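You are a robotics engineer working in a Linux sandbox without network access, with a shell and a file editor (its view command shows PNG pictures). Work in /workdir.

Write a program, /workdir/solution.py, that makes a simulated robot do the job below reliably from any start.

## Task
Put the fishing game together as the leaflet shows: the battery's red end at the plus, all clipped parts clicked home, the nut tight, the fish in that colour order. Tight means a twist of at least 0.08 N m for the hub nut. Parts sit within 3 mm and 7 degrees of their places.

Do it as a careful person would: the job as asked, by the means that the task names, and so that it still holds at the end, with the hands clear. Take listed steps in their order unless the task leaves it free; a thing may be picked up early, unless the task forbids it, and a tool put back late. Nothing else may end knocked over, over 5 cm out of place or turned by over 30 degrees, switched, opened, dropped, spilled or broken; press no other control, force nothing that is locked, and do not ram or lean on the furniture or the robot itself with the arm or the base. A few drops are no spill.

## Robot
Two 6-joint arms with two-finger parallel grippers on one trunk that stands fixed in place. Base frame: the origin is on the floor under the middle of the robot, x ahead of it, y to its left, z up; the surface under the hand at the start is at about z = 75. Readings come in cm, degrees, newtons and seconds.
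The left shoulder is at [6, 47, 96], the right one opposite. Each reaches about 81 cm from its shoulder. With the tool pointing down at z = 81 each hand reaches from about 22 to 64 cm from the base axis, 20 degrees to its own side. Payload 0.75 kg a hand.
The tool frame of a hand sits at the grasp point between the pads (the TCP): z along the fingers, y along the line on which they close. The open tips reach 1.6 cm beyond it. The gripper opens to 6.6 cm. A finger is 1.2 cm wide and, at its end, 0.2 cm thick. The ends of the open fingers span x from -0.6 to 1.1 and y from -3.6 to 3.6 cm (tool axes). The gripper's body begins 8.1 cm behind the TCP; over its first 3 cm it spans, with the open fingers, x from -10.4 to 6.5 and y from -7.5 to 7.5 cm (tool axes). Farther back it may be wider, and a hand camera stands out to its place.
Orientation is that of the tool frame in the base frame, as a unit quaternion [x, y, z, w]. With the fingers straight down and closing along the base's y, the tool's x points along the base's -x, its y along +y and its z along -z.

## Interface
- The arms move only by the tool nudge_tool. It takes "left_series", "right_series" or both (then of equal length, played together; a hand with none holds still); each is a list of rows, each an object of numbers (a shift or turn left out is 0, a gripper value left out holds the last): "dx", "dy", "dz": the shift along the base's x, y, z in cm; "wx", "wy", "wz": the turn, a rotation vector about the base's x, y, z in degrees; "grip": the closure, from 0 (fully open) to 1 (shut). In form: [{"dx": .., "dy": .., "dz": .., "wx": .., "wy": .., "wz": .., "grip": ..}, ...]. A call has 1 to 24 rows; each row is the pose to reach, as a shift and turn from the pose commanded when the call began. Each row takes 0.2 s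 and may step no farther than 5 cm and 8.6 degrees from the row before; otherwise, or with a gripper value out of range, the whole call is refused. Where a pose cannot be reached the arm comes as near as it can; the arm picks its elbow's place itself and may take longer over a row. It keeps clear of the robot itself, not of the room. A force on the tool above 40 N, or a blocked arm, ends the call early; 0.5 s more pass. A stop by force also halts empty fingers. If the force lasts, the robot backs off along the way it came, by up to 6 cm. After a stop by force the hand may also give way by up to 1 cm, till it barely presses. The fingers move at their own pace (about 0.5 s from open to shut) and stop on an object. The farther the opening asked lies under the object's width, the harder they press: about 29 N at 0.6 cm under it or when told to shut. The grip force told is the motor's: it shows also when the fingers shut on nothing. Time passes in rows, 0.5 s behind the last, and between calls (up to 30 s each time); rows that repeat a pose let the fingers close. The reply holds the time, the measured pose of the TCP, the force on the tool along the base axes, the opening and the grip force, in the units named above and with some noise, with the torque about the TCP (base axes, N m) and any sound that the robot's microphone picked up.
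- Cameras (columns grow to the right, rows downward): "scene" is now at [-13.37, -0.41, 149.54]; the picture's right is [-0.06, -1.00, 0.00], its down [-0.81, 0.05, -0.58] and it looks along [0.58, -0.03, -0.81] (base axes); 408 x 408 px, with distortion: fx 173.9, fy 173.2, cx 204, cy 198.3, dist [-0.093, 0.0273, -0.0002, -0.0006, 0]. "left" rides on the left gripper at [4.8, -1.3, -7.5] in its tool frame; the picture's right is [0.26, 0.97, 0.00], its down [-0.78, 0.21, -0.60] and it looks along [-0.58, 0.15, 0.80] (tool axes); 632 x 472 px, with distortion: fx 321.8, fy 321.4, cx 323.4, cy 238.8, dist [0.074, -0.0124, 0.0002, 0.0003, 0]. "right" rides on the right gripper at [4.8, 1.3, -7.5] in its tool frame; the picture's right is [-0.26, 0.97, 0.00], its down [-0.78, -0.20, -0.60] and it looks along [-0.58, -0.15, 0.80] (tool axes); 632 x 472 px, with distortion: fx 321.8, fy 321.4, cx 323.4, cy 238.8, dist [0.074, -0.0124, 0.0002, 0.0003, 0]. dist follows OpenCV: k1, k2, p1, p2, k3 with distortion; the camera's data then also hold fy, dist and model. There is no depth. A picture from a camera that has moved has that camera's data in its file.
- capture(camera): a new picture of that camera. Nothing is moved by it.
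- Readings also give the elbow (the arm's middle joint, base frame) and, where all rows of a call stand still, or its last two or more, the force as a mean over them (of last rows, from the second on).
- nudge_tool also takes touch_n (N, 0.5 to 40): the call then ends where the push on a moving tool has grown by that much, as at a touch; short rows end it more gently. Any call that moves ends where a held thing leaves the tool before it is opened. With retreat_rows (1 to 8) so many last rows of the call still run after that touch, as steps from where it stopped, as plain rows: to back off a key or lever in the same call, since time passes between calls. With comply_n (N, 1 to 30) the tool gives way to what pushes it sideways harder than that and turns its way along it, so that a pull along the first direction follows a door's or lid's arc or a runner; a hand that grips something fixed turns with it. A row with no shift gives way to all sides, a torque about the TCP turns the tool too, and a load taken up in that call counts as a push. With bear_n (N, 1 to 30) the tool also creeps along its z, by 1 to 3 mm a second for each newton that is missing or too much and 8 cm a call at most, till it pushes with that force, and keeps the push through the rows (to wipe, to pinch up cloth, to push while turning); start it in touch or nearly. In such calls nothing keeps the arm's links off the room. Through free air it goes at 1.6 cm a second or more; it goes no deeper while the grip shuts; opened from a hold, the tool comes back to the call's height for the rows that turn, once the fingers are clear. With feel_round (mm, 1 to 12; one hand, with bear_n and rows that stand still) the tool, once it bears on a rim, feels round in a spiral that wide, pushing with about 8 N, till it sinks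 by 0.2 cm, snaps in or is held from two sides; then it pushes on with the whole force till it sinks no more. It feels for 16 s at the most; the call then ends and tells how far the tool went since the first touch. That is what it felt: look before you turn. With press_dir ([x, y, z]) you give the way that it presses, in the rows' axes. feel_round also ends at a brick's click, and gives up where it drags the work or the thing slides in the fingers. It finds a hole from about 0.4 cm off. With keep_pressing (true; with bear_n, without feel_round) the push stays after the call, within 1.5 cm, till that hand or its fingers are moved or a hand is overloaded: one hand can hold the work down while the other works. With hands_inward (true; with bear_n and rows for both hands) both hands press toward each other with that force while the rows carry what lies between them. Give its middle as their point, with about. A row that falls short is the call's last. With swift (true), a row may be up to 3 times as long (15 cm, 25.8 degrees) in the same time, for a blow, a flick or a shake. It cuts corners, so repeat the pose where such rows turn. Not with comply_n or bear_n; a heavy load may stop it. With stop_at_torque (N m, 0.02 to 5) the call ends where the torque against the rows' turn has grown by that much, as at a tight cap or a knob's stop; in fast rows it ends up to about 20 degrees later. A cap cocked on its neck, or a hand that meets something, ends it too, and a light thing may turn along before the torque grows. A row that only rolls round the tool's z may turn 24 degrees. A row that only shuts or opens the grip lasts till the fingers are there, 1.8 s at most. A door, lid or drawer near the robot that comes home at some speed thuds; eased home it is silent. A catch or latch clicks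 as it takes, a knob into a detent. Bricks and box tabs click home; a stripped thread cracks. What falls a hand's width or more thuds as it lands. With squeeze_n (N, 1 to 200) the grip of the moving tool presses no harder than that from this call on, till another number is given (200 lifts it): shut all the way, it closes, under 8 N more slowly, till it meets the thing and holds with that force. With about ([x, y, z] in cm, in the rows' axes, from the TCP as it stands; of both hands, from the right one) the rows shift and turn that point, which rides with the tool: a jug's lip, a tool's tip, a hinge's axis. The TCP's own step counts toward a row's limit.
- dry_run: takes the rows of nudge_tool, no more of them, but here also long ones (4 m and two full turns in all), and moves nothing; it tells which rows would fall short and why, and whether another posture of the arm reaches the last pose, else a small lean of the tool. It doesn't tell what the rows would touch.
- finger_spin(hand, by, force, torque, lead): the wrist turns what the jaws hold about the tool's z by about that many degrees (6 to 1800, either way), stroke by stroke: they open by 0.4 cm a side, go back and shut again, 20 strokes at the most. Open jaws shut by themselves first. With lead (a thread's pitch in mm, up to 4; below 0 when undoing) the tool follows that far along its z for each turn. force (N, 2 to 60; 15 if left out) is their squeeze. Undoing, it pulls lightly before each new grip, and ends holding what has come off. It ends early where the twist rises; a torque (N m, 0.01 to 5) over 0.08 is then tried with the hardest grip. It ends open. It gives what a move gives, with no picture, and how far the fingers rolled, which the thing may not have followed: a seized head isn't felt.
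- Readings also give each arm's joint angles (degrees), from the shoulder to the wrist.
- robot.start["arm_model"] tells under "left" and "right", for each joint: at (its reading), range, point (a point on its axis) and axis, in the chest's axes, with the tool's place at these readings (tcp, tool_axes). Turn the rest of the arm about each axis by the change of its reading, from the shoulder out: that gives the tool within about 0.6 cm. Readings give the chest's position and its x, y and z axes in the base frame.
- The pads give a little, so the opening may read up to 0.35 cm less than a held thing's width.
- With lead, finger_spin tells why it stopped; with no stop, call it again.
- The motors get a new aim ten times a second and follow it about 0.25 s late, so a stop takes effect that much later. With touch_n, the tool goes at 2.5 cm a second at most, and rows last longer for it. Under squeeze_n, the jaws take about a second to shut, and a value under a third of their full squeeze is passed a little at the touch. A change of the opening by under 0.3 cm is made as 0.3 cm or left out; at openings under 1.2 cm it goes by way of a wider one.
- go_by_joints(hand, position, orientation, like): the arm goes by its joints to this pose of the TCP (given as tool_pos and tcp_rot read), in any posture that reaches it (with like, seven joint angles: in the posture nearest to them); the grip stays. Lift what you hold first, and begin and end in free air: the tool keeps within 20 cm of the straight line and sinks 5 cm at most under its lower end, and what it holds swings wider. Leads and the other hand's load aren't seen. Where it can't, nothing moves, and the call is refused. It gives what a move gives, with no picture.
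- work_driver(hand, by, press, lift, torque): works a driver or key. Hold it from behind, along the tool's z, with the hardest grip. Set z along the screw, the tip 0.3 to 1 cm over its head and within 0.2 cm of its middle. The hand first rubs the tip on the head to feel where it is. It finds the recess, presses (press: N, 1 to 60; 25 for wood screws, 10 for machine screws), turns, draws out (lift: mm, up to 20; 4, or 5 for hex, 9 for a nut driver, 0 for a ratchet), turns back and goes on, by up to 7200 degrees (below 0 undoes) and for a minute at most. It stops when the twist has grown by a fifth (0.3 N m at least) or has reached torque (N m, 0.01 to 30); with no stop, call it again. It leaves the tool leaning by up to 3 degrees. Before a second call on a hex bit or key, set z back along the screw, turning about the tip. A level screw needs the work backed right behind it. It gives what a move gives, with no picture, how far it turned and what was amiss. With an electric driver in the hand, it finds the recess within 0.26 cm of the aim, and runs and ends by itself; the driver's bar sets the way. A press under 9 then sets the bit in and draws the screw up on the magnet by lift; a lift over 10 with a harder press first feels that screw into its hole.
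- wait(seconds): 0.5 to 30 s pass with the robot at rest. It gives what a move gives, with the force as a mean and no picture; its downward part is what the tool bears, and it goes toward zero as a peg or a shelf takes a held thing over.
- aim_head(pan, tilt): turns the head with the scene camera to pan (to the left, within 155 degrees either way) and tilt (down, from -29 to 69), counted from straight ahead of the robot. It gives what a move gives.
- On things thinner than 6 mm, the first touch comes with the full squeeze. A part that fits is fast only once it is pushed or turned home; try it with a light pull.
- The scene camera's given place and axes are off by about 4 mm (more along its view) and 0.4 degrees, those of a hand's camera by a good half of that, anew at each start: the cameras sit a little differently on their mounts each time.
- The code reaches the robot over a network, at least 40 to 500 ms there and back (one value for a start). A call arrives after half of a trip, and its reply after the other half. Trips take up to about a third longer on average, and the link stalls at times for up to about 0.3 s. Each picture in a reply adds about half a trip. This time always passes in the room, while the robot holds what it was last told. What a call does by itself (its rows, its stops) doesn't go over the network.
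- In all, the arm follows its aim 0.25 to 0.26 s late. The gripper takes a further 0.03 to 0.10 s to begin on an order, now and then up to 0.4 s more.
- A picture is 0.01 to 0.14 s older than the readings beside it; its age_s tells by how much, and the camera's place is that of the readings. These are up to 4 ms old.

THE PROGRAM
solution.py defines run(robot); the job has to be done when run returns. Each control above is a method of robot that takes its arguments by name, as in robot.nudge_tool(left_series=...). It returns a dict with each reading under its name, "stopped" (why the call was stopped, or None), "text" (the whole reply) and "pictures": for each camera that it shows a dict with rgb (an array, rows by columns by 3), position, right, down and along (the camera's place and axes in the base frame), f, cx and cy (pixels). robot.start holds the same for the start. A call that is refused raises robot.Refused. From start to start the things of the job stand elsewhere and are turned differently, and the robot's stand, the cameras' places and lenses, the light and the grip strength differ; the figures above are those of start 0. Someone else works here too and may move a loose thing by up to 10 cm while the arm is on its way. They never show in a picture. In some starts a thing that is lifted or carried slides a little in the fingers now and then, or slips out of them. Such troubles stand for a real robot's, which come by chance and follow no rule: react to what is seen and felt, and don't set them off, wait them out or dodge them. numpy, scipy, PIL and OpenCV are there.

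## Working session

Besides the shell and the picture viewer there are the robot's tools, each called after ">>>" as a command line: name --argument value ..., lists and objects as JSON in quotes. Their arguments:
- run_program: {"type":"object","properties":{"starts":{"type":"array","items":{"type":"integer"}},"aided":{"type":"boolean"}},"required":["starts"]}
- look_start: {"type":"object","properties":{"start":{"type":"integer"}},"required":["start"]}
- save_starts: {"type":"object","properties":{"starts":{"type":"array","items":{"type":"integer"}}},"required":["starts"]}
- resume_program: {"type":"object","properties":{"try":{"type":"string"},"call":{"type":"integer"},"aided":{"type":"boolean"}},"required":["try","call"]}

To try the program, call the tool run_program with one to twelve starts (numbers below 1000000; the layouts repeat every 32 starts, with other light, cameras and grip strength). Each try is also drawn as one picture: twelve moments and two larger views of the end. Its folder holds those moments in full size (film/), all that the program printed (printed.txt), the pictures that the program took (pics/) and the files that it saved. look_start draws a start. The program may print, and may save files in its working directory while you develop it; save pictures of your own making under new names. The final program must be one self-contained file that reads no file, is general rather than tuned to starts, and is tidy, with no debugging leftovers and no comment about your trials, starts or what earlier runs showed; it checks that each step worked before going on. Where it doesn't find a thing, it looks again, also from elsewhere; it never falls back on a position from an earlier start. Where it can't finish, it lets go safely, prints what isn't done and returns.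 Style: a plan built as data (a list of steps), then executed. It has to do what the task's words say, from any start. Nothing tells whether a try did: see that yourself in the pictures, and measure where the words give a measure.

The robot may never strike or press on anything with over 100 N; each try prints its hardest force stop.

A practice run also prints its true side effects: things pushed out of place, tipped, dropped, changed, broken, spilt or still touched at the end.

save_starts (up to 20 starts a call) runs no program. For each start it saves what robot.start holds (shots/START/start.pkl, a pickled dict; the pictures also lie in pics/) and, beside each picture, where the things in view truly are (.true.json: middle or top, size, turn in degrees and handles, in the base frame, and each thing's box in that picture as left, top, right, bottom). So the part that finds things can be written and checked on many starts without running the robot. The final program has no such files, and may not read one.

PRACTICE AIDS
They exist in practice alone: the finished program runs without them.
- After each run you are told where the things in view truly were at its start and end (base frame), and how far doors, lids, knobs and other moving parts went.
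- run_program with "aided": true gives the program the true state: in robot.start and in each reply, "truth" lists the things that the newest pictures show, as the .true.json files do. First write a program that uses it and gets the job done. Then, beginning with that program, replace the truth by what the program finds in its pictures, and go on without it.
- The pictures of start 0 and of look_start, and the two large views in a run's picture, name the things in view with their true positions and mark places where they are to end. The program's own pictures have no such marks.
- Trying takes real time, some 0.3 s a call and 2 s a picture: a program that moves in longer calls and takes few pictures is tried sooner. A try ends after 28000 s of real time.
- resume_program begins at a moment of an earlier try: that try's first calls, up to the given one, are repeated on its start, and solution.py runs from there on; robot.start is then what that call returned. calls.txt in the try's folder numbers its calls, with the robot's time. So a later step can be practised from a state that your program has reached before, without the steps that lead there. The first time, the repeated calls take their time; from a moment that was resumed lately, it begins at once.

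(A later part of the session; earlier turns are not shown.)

>>> run_program --starts '[6,9,11,12,13,14,15,17,19,21]' --aided true

```text
start 6: the program ran to its end; ended at 1329 s after 784 calls; force stops 0; side effects: none; picture: runs/034_start6/film.png
truly, at the start (base frame, cm): pond turntable middle [45.3, 25.5, 77.8], turned -90.0 degrees; red fish middle [47.9, -24.6, 78.1], turned -90.0 degrees; yellow fish middle [43.5, -19.0, 78.1], turned -90.0 degrees; white fish middle [52.3, -24.6, 78.1], turned -90.0 degrees; red fish middle [43.5, -30.2, 78.1], turned -90.0 degrees; yellow fish middle [47.9, -30.2, 78.1], turned -90.0 degrees; white fish middle [43.5, -24.6, 78.1], turned -90.0 degrees; red fish middle [52.3, -19.0, 78.1], turned -90.0 degrees; yellow fish middle [49.5, -34.2, 78.1], turned -89.0 degrees; white fish middle [47.9, -19.0, 78.1], turned -90.0 degrees; game battery middle [31.3, 25.0, 77.6], turned -90.0 degrees; geared motor middle [38.1, -21.4, 77.5], turned 54.0 degrees; drive cog middle [27.7, 33.0, 77.0], turned -172.0 degrees; motor housing middle [37.5, -29.0, 77.4], turned -90.0 degrees; hub nut middle [29.7, 17.0, 77.1], turned 11.0 degrees; fishing rod middle [31.3, -25.0, 77.5], turned -90.0 degrees
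truly, at the end (base frame, cm): pond turntable middle [41.3, 3.8, 80.0], turned -91.0 degrees; red fish middle [46.5, 6.7, 80.6], turned -174.0 degrees; yellow fish middle [35.4, 2.8, 80.6], turned 63.0 degrees; white fish middle [37.5, -0.7, 80.6], turned 159.0 degrees; red fish middle [41.2, -2.2, 80.6], turned -131.0 degrees; yellow fish middle [43.4, 9.4, 80.6], turned -170.0 degrees; white fish middle [47.1, 2.7, 80.6], turned -28.0 degrees; red fish middle [36.2, 6.9, 80.6], turned 175.0 degrees; yellow fish middle [45.1, -0.8, 80.6], turned -173.0 degrees; white fish middle [39.4, 9.6, 80.6], turned 46.0 degrees; drive cog middle [41.3, -5.3, 79.4], turned -77.0 degrees; motor housing middle [41.3, -8.7, 79.4], turned -90.0 degrees; hub nut middle [41.3, 3.8, 82.1], turned -128.0 degrees; fishing rod middle [50.5, -1.0, 79.6], turned -90.0 degrees; fishing rod middle [32.1, -1.0, 79.6], turned -90.0 degrees
the red fish does not go in; trying again
the white fish does not go in; trying again
The fishing game is put together.

start 9: the program ran to its end; ended at 1280 s after 738 calls; force stops 0; side effects: none; picture: runs/034_start9/film.png
truly, at the start (base frame, cm): pond turntable middle [50.3, 25.5, 77.8], turned -90.0 degrees; red fish middle [52.9, -24.6, 78.1], turned -90.0 degrees; yellow fish middle [48.5, -19.0, 78.1], turned -90.0 degrees; white fish middle [57.3, -24.6, 78.1], turned -90.0 degrees; red fish middle [48.5, -30.2, 78.1], turned -90.0 degrees; yellow fish middle [52.9, -30.2, 78.1], turned -90.0 degrees; white fish middle [48.5, -24.6, 78.1], turned -90.0 degrees; red fish middle [57.3, -19.0, 78.1], turned -90.0 degrees; yellow fish middle [57.3, -30.2, 78.1], turned -90.0 degrees; white fish middle [52.9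, -19.0, 78.1], turned -90.0 degrees; game battery middle [36.3, 25.0, 77.6], turned -90.0 degrees; geared motor middle [41.6, -37.5, 76.6], turned -42.0 degrees; drive cog middle [35.3, 28.7, 77.0], turned 21.0 degrees; motor housing middle [42.5, -29.0, 77.4], turned -90.0 degrees; hub nut middle [38.4, 20.6, 77.1], turned -53.0 degrees; fishing rod middle [36.3, -25.0, 77.5], turned -90.0 degrees
truly, at the end (base frame, cm): pond turntable middle [46.3, 3.8, 80.0], turned -93.0 degrees; red fish middle [46.0, -2.1, 80.6], turned 146.0 degrees; yellow fish middle [48.7, 9.4, 80.6], turned 90.0 degrees; white fish middle [44.7, 9.6, 80.6], turned -159.0 degrees; red fish middle [51.7, 6.5, 80.6], turned 108.0 degrees; yellow fish middle [40.4, 3.2, 80.6], turned -150.0 degrees; white fish middle [52.1, 2.4, 80.6], turned -176.0 degrees; red fish middle [41.4, 7.1, 80.6], turned -150.0 degrees; yellow fish middle [50.1, -1.0, 80.6], turned -116.0 degrees; white fish middle [42.3, -0.5, 80.6], turned 123.0 degrees; geared motor middle [46.3, -6.8, 78.4], turned -91.0 degrees; drive cog middle [46.3, -5.3, 79.4], turned 97.0 degrees; motor housing middle [46.3, -8.8, 79.4], turned -90.0 degrees; hub nut middle [46.3, 3.8, 82.1], turned 151.0 degrees; fishing rod middle [37.1, -1.0, 79.6], turned -90.0 degrees; fishing rod middle [55.5, -1.0, 79.6], turned -90.0 degrees
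The fishing game is put together.

start 11: the program ran to its end; ended at 1173 s after 708 calls; force stops 1, the hardest at 41 N; side effects: none; picture: runs/034_start11/film.png
truly, at the start (base frame, cm): pond turntable middle [45.3, 20.5, 77.8], turned -90.0 degrees; red fish middle [47.9, -29.6, 78.1], turned -90.0 degrees; yellow fish middle [43.0, -21.2, 78.1], turned -26.0 degrees; white fish middle [52.3, -29.6, 78.1], turned -90.0 degrees; red fish middle [43.5, -35.2, 78.1], turned -90.0 degrees; yellow fish middle [47.9, -35.2, 78.1], turned -90.0 degrees; white fish middle [35.0, -27.1, 78.1], turned -4.0 degrees; red fish middle [52.3, -24.0, 78.1], turned -90.0 degrees; yellow fish middle [52.3, -35.2, 78.1], turned -90.0 degrees; white fish middle [47.9, -24.0, 78.1], turned -90.0 degrees; game battery middle [31.3, 20.0, 77.6], turned -90.0 degrees; geared motor middle [26.7, -3.0, 77.5], turned -132.0 degrees; drive cog middle [43.8, 31.7, 75.6], turned -119.0 degrees; motor housing middle [37.5, -34.0, 77.4], turned -90.0 degrees; hub nut middle [26.1, 5.9, 77.1], turned -152.0 degrees; fishing rod middle [31.3, -30.0, 77.5], turned -90.0 degrees
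truly, at the end (base frame, cm): pond turntable middle [41.3, -1.3, 80.0], turned -91.0 degrees; red fish middle [46.6, 1.6, 80.6], turned -147.0 degrees; yellow fish middle [45.2, -5.9, 80.6], turned -130.0 degrees; white fish middle [39.4, 4.4, 80.6], turned -160.0 degrees; red fish middle [41.2, -7.2, 80.6], turned -178.0 degrees; yellow fish middle [43.5, 4.3, 80.6], turned -174.0 degrees; white fish middle [47.3, -2.3, 80.6], turned 149.0 degrees; red fish middle [36.1, 1.7, 80.6], turned -38.0 degrees; yellow fish middle [35.4, -2.2, 80.6], turned -81.0 degrees; white fish middle [37.5, -5.9, 80.6], turned 135.0 degrees; geared motor middle [41.3, -11.8, 78.4], turned -91.0 degrees; drive cog middle [41.3, -10.4, 79.4], turned -84.0 degrees; motor housing middle [41.3, -13.8, 79.4], turned -90.0 degrees; fishing rod middle [50.5, -6.0, 79.6], turned -90.0 degrees; fishing rod middle [32.1, -6.1, 79.6], turned -90.0 degrees
the right arm stopped in row 10 (right hand): the force on the tool passed its limit at 41 N (the readings are from after the stop); the commanded pose is now the measured one; trying again
The fishing game is put together.

start 12: the program ran to its end; ended at 1268 s after 714 calls; force stops 0; side effects: none; picture: runs/034_start12/film.png
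truly, at the start (base frame, cm): pond turntable middle [45.3, 20.5, 77.8], turned -90.0 degrees; red fish middle [47.9, -29.6, 78.1], turned -90.0 degrees; yellow fish middle [43.5, -24.0, 78.1], turned -90.0 degrees; white fish middle [52.3, -29.6, 78.1], turned -90.0 degrees; red fish middle [43.5, -35.2, 78.1], turned -90.0 degrees; yellow fish middle [47.9, -35.2, 78.1], turned -90.0 degrees; white fish middle [43.5, -29.6, 78.1], turned -90.0 degrees; red fish middle [52.3, -24.0, 78.1], turned -90.0 degrees; yellow fish middle [56.7, -38.3, 76.7], turned -134.0 degrees; white fish middle [47.9, -24.0, 78.1], turned -90.0 degrees; game battery middle [31.3, 20.0, 77.6], turned -90.0 degrees; geared motor middle [37.7, -24.0, 77.7], turned -90.0 degrees; drive cog middle [38.7, 32.4, 75.6], turned 168.0 degrees; motor housing middle [37.5, -34.0, 77.4], turned -90.0 degrees; hub nut middle [25.0, 18.1, 76.2], turned -24.0 degrees; fishing rod middle [31.3, -30.0, 77.5], turned -90.0 degrees
truly, at the end (base frame, cm): pond turntable middle [41.4, -1.2, 80.0], turned -90.0 degrees; red fish middle [36.2, 1.9, 80.6], turned -170.0 degrees; yellow fish middle [35.4, -2.2, 80.6], turned 65.0 degrees; white fish middle [37.4, -5.7, 80.6], turned 167.0 degrees; red fish middle [41.3, -7.2, 80.6], turned -6.0 degrees; yellow fish middle [43.5, 4.5, 80.6], turned -143.0 degrees; white fish middle [47.2, -2.3, 80.6], turned -171.0 degrees; red fish middle [46.6, 1.9, 80.6], turned -123.0 degrees; yellow fish middle [45.3, -5.8, 80.6], turned -10.0 degrees; white fish middle [39.4, 4.6, 80.6], turned -61.0 degrees; motor housing middle [41.3, -13.8, 79.4], turned -90.0 degrees; hub nut middle [41.3, -1.2, 82.1], turned 165.0 degrees; fishing rod middle [50.5, -6.0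, 79.6], turned -90.0 degrees; fishing rod middle [32.1, -6.0, 79.6], turned -90.0 degrees
The fishing game is put together.

start 13: the program ran to its end; ended at 1433 s after 745 calls; force stops 0; side effects: none; picture: runs/034_start13/film.png
truly, at the start (base frame, cm): pond turntable middle [47.3, 44.6, 77.8], turned -1.0 degrees; red fish middle [47.9, -14.6, 78.1], turned -90.0 degrees; yellow fish middle [43.5, -9.0, 78.1], turned -90.0 degrees; white fish middle [54.9, -14.2, 78.1], turned -130.0 degrees; red fish middle [43.5, -20.2, 78.1], turned -90.0 degrees; yellow fish middle [47.9, -20.2, 78.1], turned -90.0 degrees; white fish middle [43.5, -14.6, 78.1], turned -90.0 degrees; red fish middle [52.3, -9.0, 78.1], turned -90.0 degrees; yellow fish middle [57.7, -24.3, 76.7], turned -80.0 degrees; white fish middle [47.9, -9.0, 78.1], turned -90.0 degrees; game battery middle [31.3, 35.0, 77.6], turned -90.0 degrees; geared motor middle [33.5, -27.4, 76.1], turned -17.0 degrees; drive cog middle [36.6, 49.8, 75.6], turned -74.0 degrees; motor housing middle [37.5, -19.0, 77.4], turned -90.0 degrees; hub nut middle [32.4, 27.1, 77.1], turned 60.0 degrees; fishing rod middle [31.3, -15.0, 77.5], turned -90.0 degrees
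truly, at the end (base frame, cm): pond turntable middle [41.4, 13.8, 80.0], turned -10.0 degrees; red fish middle [46.5, 16.9, 80.6], turned 50.0 degrees; yellow fish middle [45.2, 9.3, 80.6], turned -177.0 degrees; white fish middle [37.6, 9.2, 80.6], turned -163.0 degrees; red fish middle [41.4, 7.7, 80.6], turned -114.0 degrees; yellow fish middle [43.5, 19.4, 80.6], turned 160.0 degrees; white fish middle [39.3, 19.4, 80.6], turned 73.0 degrees; red fish middle [36.1, 16.9, 80.6], turned -95.0 degrees; yellow fish middle [35.5, 12.8, 80.6], turned -26.0 degrees; white fish middle [47.2, 12.8, 80.6], turned 48.0 degrees; drive cog middle [41.3, 4.6, 79.4], turned 7.0 degrees; motor housing middle [41.3, 1.2, 79.4], turned -90.0 degrees; hub nut middle [41.3, 13.8, 82.1], turned -28.0 degrees; fishing rod middle [32.1, 9.0, 79.6], turned -90.0 degrees; fishing rod middle [50.5, 9.0, 79.6], turned -90.0 degrees
the white fish is not where it should be; trying again
The fishing game is put together.

start 14: the program ran to its end; ended at 1443 s after 903 calls; force stops 0; side effects: none; picture: runs/034_start14/film.png
truly, at the start (base frame, cm): pond turntable middle [50.3, 25.5, 77.8], turned -90.0 degrees; red fish middle [52.9, -24.6, 78.1], turned -90.0 degrees; yellow fish middle [48.5, -19.0, 78.1], turned -90.0 degrees; white fish middle [57.3, -24.6, 78.1], turned -90.0 degrees; red fish middle [48.5, -30.2, 78.1], turned -90.0 degrees; yellow fish middle [52.9, -30.2, 78.1], turned -90.0 degrees; white fish middle [48.5, -24.6, 78.1], turned -90.0 degrees; red fish middle [57.3, -19.0, 78.1], turned -90.0 degrees; yellow fish middle [61.7, -31.4, 76.7], turned 177.0 degrees; white fish middle [52.9, -19.0, 78.1], turned -90.0 degrees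; game battery middle [36.3, 25.0, 77.6], turned -90.0 degrees; geared motor middle [40.3, -19.5, 77.5], turned -86.0 degrees; drive cog middle [36.4, 34.2, 77.0], turned 82.0 degrees; motor housing middle [42.5, -29.0, 77.4], turned -90.0 degrees; hub nut middle [37.1, 21.4, 77.1], turned -21.0 degrees; fishing rod middle [36.3, -25.0, 77.5], turned -90.0 degrees
truly, at the end (base frame, cm): pond turntable middle [46.3, 3.8, 80.0], turned -91.0 degrees; red fish middle [51.6, 6.8, 80.6], turned 64.0 degrees; yellow fish middle [48.5, 9.3, 80.6], turned -109.0 degrees; white fish middle [44.4, 9.6, 80.6], turned -133.0 degrees; red fish middle [46.1, -2.1, 80.6], turned -130.0 degrees; yellow fish middle [40.3, 2.9, 80.6], turned -141.0 degrees; white fish middle [52.2, 2.7, 80.6], turned -105.0 degrees; red fish middle [41.2, 7.0, 80.6], turned -162.0 degrees; yellow fish middle [50.1, -0.9, 80.6], turned -170.0 degrees; white fish middle [42.4, -0.6, 80.6], turned -179.0 degrees; geared motor middle [46.3, -6.8, 78.4], turned -90.0 degrees; drive cog middle [46.3, -5.4, 79.4], turned 119.0 degrees; motor housing middle [46.3, -8.8, 79.4], turned -90.0 degrees; hub nut middle [46.3, 3.8, 82.1], turned 30.0 degrees; fishing rod middle [37.1, -1.0, 79.6], turned -90.0 degrees; fishing rod middle [55.5, -1.0, 79.6], turned -90.0 degrees
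the rod does not sit at its place; trying again
the rod does not sit at its place; trying again
The fishing game is put together.

start 15: the program ran to its end; ended at 1154 s after 696 calls; force stops 0; side effects: none; picture: runs/034_start15/film.png
truly, at the start (base frame, cm): pond turntable middle [45.3, 15.5, 77.8], turned -90.0 degrees; red fish middle [47.9, -34.6, 78.1], turned -90.0 degrees; yellow fish middle [43.5, -29.0, 78.1], turned -90.0 degrees; white fish middle [52.3, -34.6, 78.1], turned -90.0 degrees; red fish middle [43.5, -40.2, 78.1], turned -90.0 degrees; yellow fish middle [47.9, -40.2, 78.1], turned -90.0 degrees; white fish middle [43.5, -34.6, 78.1], turned -90.0 degrees; red fish middle [52.3, -29.0, 78.1], turned -90.0 degrees; yellow fish middle [64.2, -41.0, 76.2], turned -61.0 degrees; white fish middle [47.9, -29.0, 78.1], turned -90.0 degrees; game battery middle [31.3, 15.0, 77.6], turned -90.0 degrees; geared motor middle [46.7, -48.6, 76.3], turned 172.0 degrees; drive cog middle [34.2, 24.7, 77.0], turned 112.0 degrees; motor housing middle [37.5, -39.0, 77.4], turned -90.0 degrees; hub nut middle [31.8, 11.7, 77.1], turned 86.0 degrees; fishing rod middle [31.3, -35.0, 77.5], turned -90.0 degrees
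truly, at the end (base frame, cm): pond turntable middle [41.4, -6.2, 80.0], turned -93.0 degrees; red fish middle [36.2, -3.1, 80.6], turned -169.0 degrees; yellow fish middle [44.9, -11.0, 80.6], turned 165.0 degrees; white fish middle [39.6, -0.5, 80.6], turned -166.0 degrees; red fish middle [41.1, -12.1, 80.6], turned -159.0 degrees; yellow fish middle [43.7, -0.6, 80.6], turned 79.0 degrees; white fish middle [47.3, -7.5, 80.6], turned -161.0 degrees; red fish middle [46.6, -3.4, 80.6], turned -128.0 degrees; yellow fish middle [35.5, -7.0, 80.6], turned -110.0 degrees; white fish middle [37.4, -10.6, 80.6], turned 159.0 degrees; drive cog middle [41.3, -15.4, 79.4], turned -53.0 degrees; motor housing middle [41.3, -18.8, 79.4], turned -90.0 degrees; hub nut middle [41.3, -6.2, 82.1], turned 88.0 degrees; fishing rod middle [50.5, -11.0, 79.6], turned -90.0 degrees; fishing rod middle [32.1, -11.0, 79.6], turned -90.0 degrees
the yellow fish does not go in; trying again
The fishing game is put together.

start 17: the program ran to its end; ended at 1526 s after 779 calls; force stops 0; side effects: none; picture: runs/034_start17/film.png
truly, at the start (base frame, cm): pond turntable middle [55.3, 30.5, 77.8], turned -90.0 degrees; red fish middle [57.9, -19.6, 78.1], turned -90.0 degrees; yellow fish middle [52.3, -11.3, 78.1], turned -34.0 degrees; white fish middle [62.3, -19.6, 78.1], turned -90.0 degrees; red fish middle [53.5, -25.2, 78.1], turned -90.0 degrees; yellow fish middle [58.2, -28.3, 78.1], turned 95.0 degrees; white fish middle [53.5, -19.6, 78.1], turned -90.0 degrees; red fish middle [62.3, -14.0, 78.1], turned -90.0 degrees; yellow fish middle [73.9, -26.3, 76.2], turned 100.0 degrees; white fish middle [57.9, -14.0, 78.1], turned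 -90.0 degrees; game battery middle [41.3, 30.0, 77.6], turned -90.0 degrees; geared motor middle [47.7, -14.0, 77.7], turned -90.0 degrees; drive cog middle [38.1, 36.4, 77.0], turned -100.0 degrees; motor housing middle [47.5, -24.0, 77.4], turned -90.0 degrees; hub nut middle [39.9, 21.5, 77.1], turned -7.0 degrees; fishing rod middle [41.3, -20.0, 77.5], turned -90.0 degrees
truly, at the end (base frame, cm): pond turntable middle [51.3, 8.8, 80.0], turned -90.0 degrees; red fish middle [56.6, 11.7, 80.6], turned -63.0 degrees; yellow fish middle [53.4, 14.4, 80.6], turned -78.0 degrees; white fish middle [47.3, 4.3, 80.6], turned -103.0 degrees; red fish middle [51.3, 2.9, 80.6], turned 168.0 degrees; yellow fish middle [55.1, 4.3, 80.6], turned -62.0 degrees; white fish middle [57.2, 7.8, 80.6], turned 178.0 degrees; red fish middle [46.1, 11.8, 80.6], turned -92.0 degrees; yellow fish middle [45.5, 7.8, 80.6], turned -28.0 degrees; white fish middle [49.2, 14.4, 80.6], turned -125.0 degrees; geared motor middle [51.3, -1.8, 78.4], turned -91.0 degrees; drive cog middle [51.3, -0.3, 79.4], turned -22.0 degrees; motor housing middle [51.3, -3.7, 79.4], turned -90.0 degrees; hub nut middle [51.3, 8.8, 82.1], turned -14.0 degrees; fishing rod middle [42.1, 4.1, 79.6], turned -90.0 degrees; fishing rod middle [60.5, 4.0, 79.6], turned -90.0 degrees
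The fishing game is put together.

start 19: the program ran to its end; ended at 1738 s after 896 calls; force stops 1, the hardest at 40 N; side effects: none; picture: runs/034_start19/film.png
truly, at the start (base frame, cm): pond turntable middle [50.3, 25.5, 77.8], turned -90.0 degrees; red fish middle [52.9, -24.6, 78.1], turned -90.0 degrees; yellow fish middle [48.5, -19.0, 78.1], turned -90.0 degrees; white fish middle [57.3, -24.6, 78.1], turned -90.0 degrees; red fish middle [48.5, -30.2, 78.1], turned -90.0 degrees; yellow fish middle [52.9, -30.2, 78.1], turned -90.0 degrees; white fish middle [48.5, -24.6, 78.1], turned -90.0 degrees; red fish middle [57.3, -19.0, 78.1], turned -90.0 degrees; yellow fish middle [61.5, -31.7, 76.7], turned 109.0 degrees; white fish middle [52.9, -19.0, 78.1], turned -90.0 degrees; game battery middle [36.3, 25.0, 77.6], turned -90.0 degrees; geared motor middle [31.4, -2.3, 77.5], turned 138.0 degrees; drive cog middle [37.8, 28.3, 77.0], turned -12.0 degrees; motor housing middle [42.5, -29.0, 77.4], turned -90.0 degrees; hub nut middle [31.6, 16.2, 77.1], turned 127.0 degrees; fishing rod middle [36.3, -25.0, 77.5], turned -90.0 degrees
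truly, at the end (base frame, cm): pond turntable middle [46.2, 3.7, 80.0], turned -91.0 degrees; red fish middle [46.0, -2.2, 80.6], turned -109.0 degrees; yellow fish middle [40.4, 2.9, 80.6], turned 118.0 degrees; white fish middle [42.2, -0.9, 80.6], turned -172.0 degrees; red fish middle [51.6, 6.6, 80.6], turned 94.0 degrees; yellow fish middle [48.4, 9.2, 80.6], turned 80.0 degrees; white fish middle [52.1, 2.5, 80.6], turned -152.0 degrees; red fish middle [41.1, 6.8, 80.6], turned -153.0 degrees; yellow fish middle [50.0, -1.0, 80.6], turned 38.0 degrees; white fish middle [44.3, 9.4, 80.6], turned -19.0 degrees; geared motor middle [46.2, -6.9, 78.4], turned -90.0 degrees; drive cog middle [46.2, -5.4, 79.4], turned 60.0 degrees; motor housing middle [46.2, -8.8, 79.4], turned -90.0 degrees; hub nut middle [46.2, 3.7, 82.1], turned 83.0 degrees; fishing rod middle [37.0, -1.0, 79.6], turned -90.0 degrees; fishing rod middle [55.4, -1.1, 79.6], turned -90.0 degrees
the right arm stopped in row 11 (right hand): the force on the tool passed its limit at 40 N (the readings are from after the stop); the commanded pose is now the measured one; trying again
The fishing game is put together.

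start 21: the program ran to its end; ended at 1487 s after 834 calls; force stops 0; side effects: none; picture: runs/034_start21/film.png
truly, at the start (base frame, cm): pond turntable middle [50.3, 25.5, 77.8], turned -90.0 degrees; red fish middle [52.9, -24.6, 78.1], turned -90.0 degrees; yellow fish middle [46.4, -16.8, 78.1], turned 152.0 degrees; white fish middle [57.3, -24.6, 78.1], turned -90.0 degrees; red fish middle [48.5, -30.2, 78.1], turned -90.0 degrees; yellow fish middle [52.9, -30.2, 78.1], turned -90.0 degrees; white fish middle [48.5, -24.6, 78.1], turned -90.0 degrees; red fish middle [57.3, -19.0, 78.1], turned -90.0 degrees; yellow fish middle [63.8, -33.0, 76.7], turned 60.0 degrees; white fish middle [52.9, -19.0, 78.1], turned -90.0 degrees; game battery middle [36.3, 25.0, 77.6], turned -90.0 degrees; geared motor middle [33.0, -12.3, 77.5], turned 79.0 degrees; drive cog middle [31.9, 31.9, 77.0], turned -142.0 degrees; motor housing middle [42.5, -29.0, 77.4], turned -90.0 degrees; hub nut middle [32.4, 17.5, 77.1], turned 123.0 degrees; fishing rod middle [36.3, -25.0, 77.5], turned -90.0 degrees
truly, at the end (base frame, cm): pond turntable middle [46.3, 3.8, 80.0], turned -89.0 degrees; red fish middle [51.5, 6.8, 80.6], turned -51.0 degrees; yellow fish middle [48.3, 9.4, 80.6], turned 131.0 degrees; white fish middle [44.2, 9.3, 80.6], turned -161.0 degrees; red fish middle [46.4, -2.2, 80.6], turned -180.0 degrees; yellow fish middle [50.2, -0.9, 80.6], turned -152.0 degrees; white fish middle [52.1, 2.8, 80.6], turned -115.0 degrees; red fish middle [41.1, 6.8, 80.6], turned -79.0 degrees; yellow fish middle [40.3, 2.7, 80.6], turned 72.0 degrees; white fish middle [42.4, -0.9, 80.6], turned -84.0 degrees; geared motor middle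 [46.3, -6.8, 78.4], turned -91.0 degrees; drive cog middle [46.3, -5.3, 79.4], turned -74.0 degrees; motor housing middle [46.3, -8.8, 79.4], turned -90.0 degrees; hub nut middle [46.3, 3.8, 82.1], turned 96.0 degrees; fishing rod middle [37.1, -1.0, 79.6], turned -90.0 degrees; fishing rod middle [55.5, -1.0, 79.6], turned -90.0 degrees
the motor does not go in; trying again
the housing is not where it should be; trying again
the fingers have not got the nut; trying again
the fingers have not got the nut; trying again
The fishing game is put together.
```

```bash
cd /workdir && python3 sm.py 034 | head -150
```

```text
034_start6 survey 277.2 END 1329.2 legs 21 yaw -1.1 nut [('2160', '0.14'), ('2184', '0.23')] | The fishing game is put together.
     [109] the red fish does not go in
     red fish: 3 taps
     [203] the white fish does not go in
     white fish: 3 taps
034_start9 survey 196.9 END 1280.3 legs 22 yaw -2.1 nut [('2178', '-0.01'), ('2202', '0.11')] | The fishing game is put together.
034_start11 survey 188.0 END 1172.5 legs 21 yaw 0.0 nut [('2178', '0.18'), ('2202', '0.28')] | The fishing game is put together.
     rod: thumb
     [192] STOP stopped in row 10 (right hand): the force on the tool passed its limit at 41 N (the r
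     [193] the right arm stopped in row 10 (right hand): the force on the tool passed its limit at 41 N (the readings are from after the stop); the commanded pose is now the measured one
034_start12 survey 348.2 END 1268.2 legs 18 yaw -0.2 nut [('2196', '-0.06'), ('2220', '0.15')] | The fishing game is put together.
034_start13 survey 260.9 END 1432.5 legs 24 yaw 0.1 nut [('2190', '-0.12'), ('2214', '0.18')] | The fishing game is put together.
     [162] the white fish is not where it should be
034_start14 survey 219.0 END 1443.1 legs 23 yaw -1.4 nut [('2244', '0.21'), ('2268', '0.29')] | The fishing game is put together.
     motor: 7 taps
     [220] the rod does not sit at its place
     [233] the rod does not sit at its place
034_start15 survey 193.1 END 1154.2 legs 20 yaw -2.1 nut [('2178', '0.12'), ('2202', '0.27')] | The fishing game is put together.
     [165] the yellow fish does not go in
     yellow fish: 3 taps
     white fish: 3 taps
034_start17 survey 222.7 END 1526.0 legs 23 yaw -0.1 nut [('2172', '-0.1'), ('2196', '0.19')] | The fishing game is put together.
034_start19 survey 225.4 END 1737.7 legs 22 yaw -1.4 nut [('2472', '0.14'), ('2496', '0.19')] | The fishing game is put together.
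     rod: thumb
     [234] STOP stopped in row 11 (right hand): the force on the tool passed its limit at 40 N (the r
     [235] the right arm stopped in row 11 (right hand): the force on the tool passed its limit at 40 N (the readings are from after the stop); the commanded pose is now the measured one
034_start21 survey 192.9 END 1486.8 legs 24 yaw 0.9 nut [('402', '0.15'), ('426', '0.11')] | The fishing game is put together.
     [52] the motor does not go in
     motor: 8 taps
     [74] the housing is not where it should be
     [114] -0.22  0.28 -0.98] 0.0 6.7TROUBLE the fingers have not got the nut
     [118] -0.16  0.01 -0.33] 0.0 2.5TROUBLE the fingers have not got the nut
```

```bash
cd /workdir && wc -l src/*.py && cat build.py && cat dev_run.py && cat sm.py
```

```text
   198 src/a_geometry.py
   146 src/b_shapes.py
   157 src/c_vision.py
   397 src/d_arm.py
   184 src/e_parts.py
   168 src/ef_finding.py
   175 src/f_bench.py
   500 src/g_job.py
  1925 total
import glob,sys
out=sys.argv[1] if len(sys.argv)>1 else 'lib.py'
open('/workdir/'+out,'w').write(''.join(open(f).read() for f in sorted(glob.glob('/workdir/src/*.py'))).rstrip()+'\n')
"""development wrapper: logs, overlays and the truth (never fed to the program)"""
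import os,sys,pickle,time,re,traceback
os.environ['OPENBLAS_NUM_THREADS']='1'
import rec,tools,lib
from lib import *
from tools import overlay,grid,OFFS,TRUE
NAME={v:k for k,v in TRUE.items()}
ORIG=dict(picture=lib.Arm.picture,sightings=lib.sightings,fetch=lib.Hands.fetch,refit=lib.Hands.refit)
def run(robot,body=None):
    s=int(re.search(r'start(\d+)',os.getcwd())[1]); lib.LOG=open('log.txt' if not isinstance(robot,rec.Replay) else 'relog.txt','w',buffering=1); robot=rec.Recorder(robot,'rec.pkl' if not isinstance(robot,rec.Replay) else '/dev/null'); ims=[]; labs=[]; S={'o':None}
    def truth(): return robot.last.get('truth') or []
    def org():
        for t in truth():
            if t['name']=='game base': S['o']=np.r_[t['centre'][:2],75]
        return S['o'] if S['o'] is not None else tools.origin(s) if s%32 in OFFS else np.zeros(3)
    def near(name,p):
        T=[(np.round(np.array(t['centre'])-org(),1),t.get('tilt')) for t in truth() if t['name']==NAME[name]]
        if not T: return ''
        c,t=min(T,key=lambda t:norm(t[0]-p)); return f'true {c.tolist()} t{t}'
    def debug(tag,*a):
        if tag in('refit','in hand'):
            v,bodies,part=a; ims.append(overlay(v,bodies,bodies[0][1][:3,3],max(3,bodies[0][0].radius*1.2),200)); labs.append(f'{len(ims)-1} {tag}')
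            return f'#{len(ims)-1} '+near(part.kind.name,bodies[0][1][:3,3])
        if tag=='closer':
            one,V=a
            for v in V: ims.append(overlay(v,[],one.place,max(3,one.kind.span),200)); labs.append(f'{len(ims)-1} closer')
        if tag=='stock':
            for p in a[0].parts:
                if not p.placed and (p.score<.45 or p.kind.name in FICKLE or abs(p.where[2,2])<.99 and p.kind.name not in('rod','battery')): print('  stock',p.kind.name,p.place.round(2),round(angle_between(p.where[:3,2],Z)/DEG),round(p.score,2),file=lib.LOG)
            print('  missing',[k.name for k in a[0].missing()],file=lib.LOG)
        if tag=='end' and a[0]:
            print('END',robot.time,file=lib.LOG)
    F=open('snap.pkl','wb'); J={}
    def vs(V): return [(v.n,v.where,np.array(v.tint),cv2.imencode('.png',v.open)[1]) for v in V]
    def ps(P): return [(p.kind.name,p.where,p.placed,p.clicked,p.score) for p in P]
    def snap(tag,**k): pickle.dump(dict(tag=tag,n=robot.n,time=robot.time,o=org(),**k),F); F.flush()
    O=ORIG
    def picture(self):
        v=O['picture'](self); v.n=getattr(robot._r,'n',robot.n) if isinstance(robot._r,rec.Replay) else robot.n; return v
    def sight(wanted,views,low,high,fixed,known,*a):
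        snap('sight',wanted=[k.name for k in wanted],views=vs(views),low=low,high=high,known=ps(known)); return O['sightings'](wanted,views,low,high,fixed,known,*a)
    def fetch(self,part,goal,*a):
        snap('fetch',part=self.parts.index(part),goal=goal,parts=ps(self.parts),arms=[(a.errors,a.stand,a.angles) for a in self.arms]); return O['fetch'](self,part,goal,*a)
    def refit(self,part,views,*a):
        snap('refit',part=self.parts.index(part),parts=ps(self.parts),views=vs(views),args=a); return O['refit'](self,part,views,*a)
    lib.Arm.picture,lib.sightings,lib.Hands.fetch,lib.Hands.refit=picture,sight,fetch,refit
    lib.DEBUG=debug; np.set_printoptions(precision=3,suppress=True,linewidth=200)
    try: (body or lib.run)(robot)
    except BaseException: traceback.print_exc(file=lib.LOG); raise
    finally:
        for k in range(0,len(ims),48): grid(ims[k:k+48],f'shots{k//48}.png',8,labels=labs[k:k+48])
"""sm.py RUNPREFIX : short summary of the logs"""
import sys,glob,re
for d in sorted(glob.glob(f'/workdir/runs/{sys.argv[1]}_start*'),key=lambda d:int(d.split('start')[-1])):
    try: L=open(d+'/log.txt').read().splitlines()
    except OSError: continue
    step='';out=[];taps=0;legs=0;t0=None
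    for i,l in enumerate(L):
        if l.startswith('====='):
            if taps>2: out.append(f'{step}: {taps} taps')
            step=re.match(r'===== (\D+) ',l)[1]; taps=0
            if t0 is None: t0=max(map(float,l.split()[-2:]))
        if 'TAP' in l: taps+=1
        if l.startswith('leg'): legs+=1
        if 'THUMB' in l and 'THUMB' not in L[i-1]: out.append(f'{step}: thumb')
        if 'TROUBLE' in l: out.append(f'[{i+1}] '+l[8:])
        if 'STOP' in l and 'torque' not in l and 'twist' not in l: out.append(f'[{i+1}] '+l.strip()[:90])
        if 'Traceback' in l: out.append('CRASH '+L[-1])
    tt=[l for l in L if l.startswith('  turntable')]; tw=[re.search(r'turned (\d+).*twist (\S+)',l).groups() for l in L if 'turned' in l and 'twist' in l]
    P=open(d+'/printed.txt').read().strip().splitlines() if glob.glob(d+'/printed.txt') else ['']
    print(d.split('/')[-1],'survey',t0,L[-1][:12],'legs',legs,'yaw',tt[-1].split()[-1] if tt else '','nut',tw[-2:],'|',(P or [''])[-1][:70]); 
    for o in out[:14]: print('    ',o)
```

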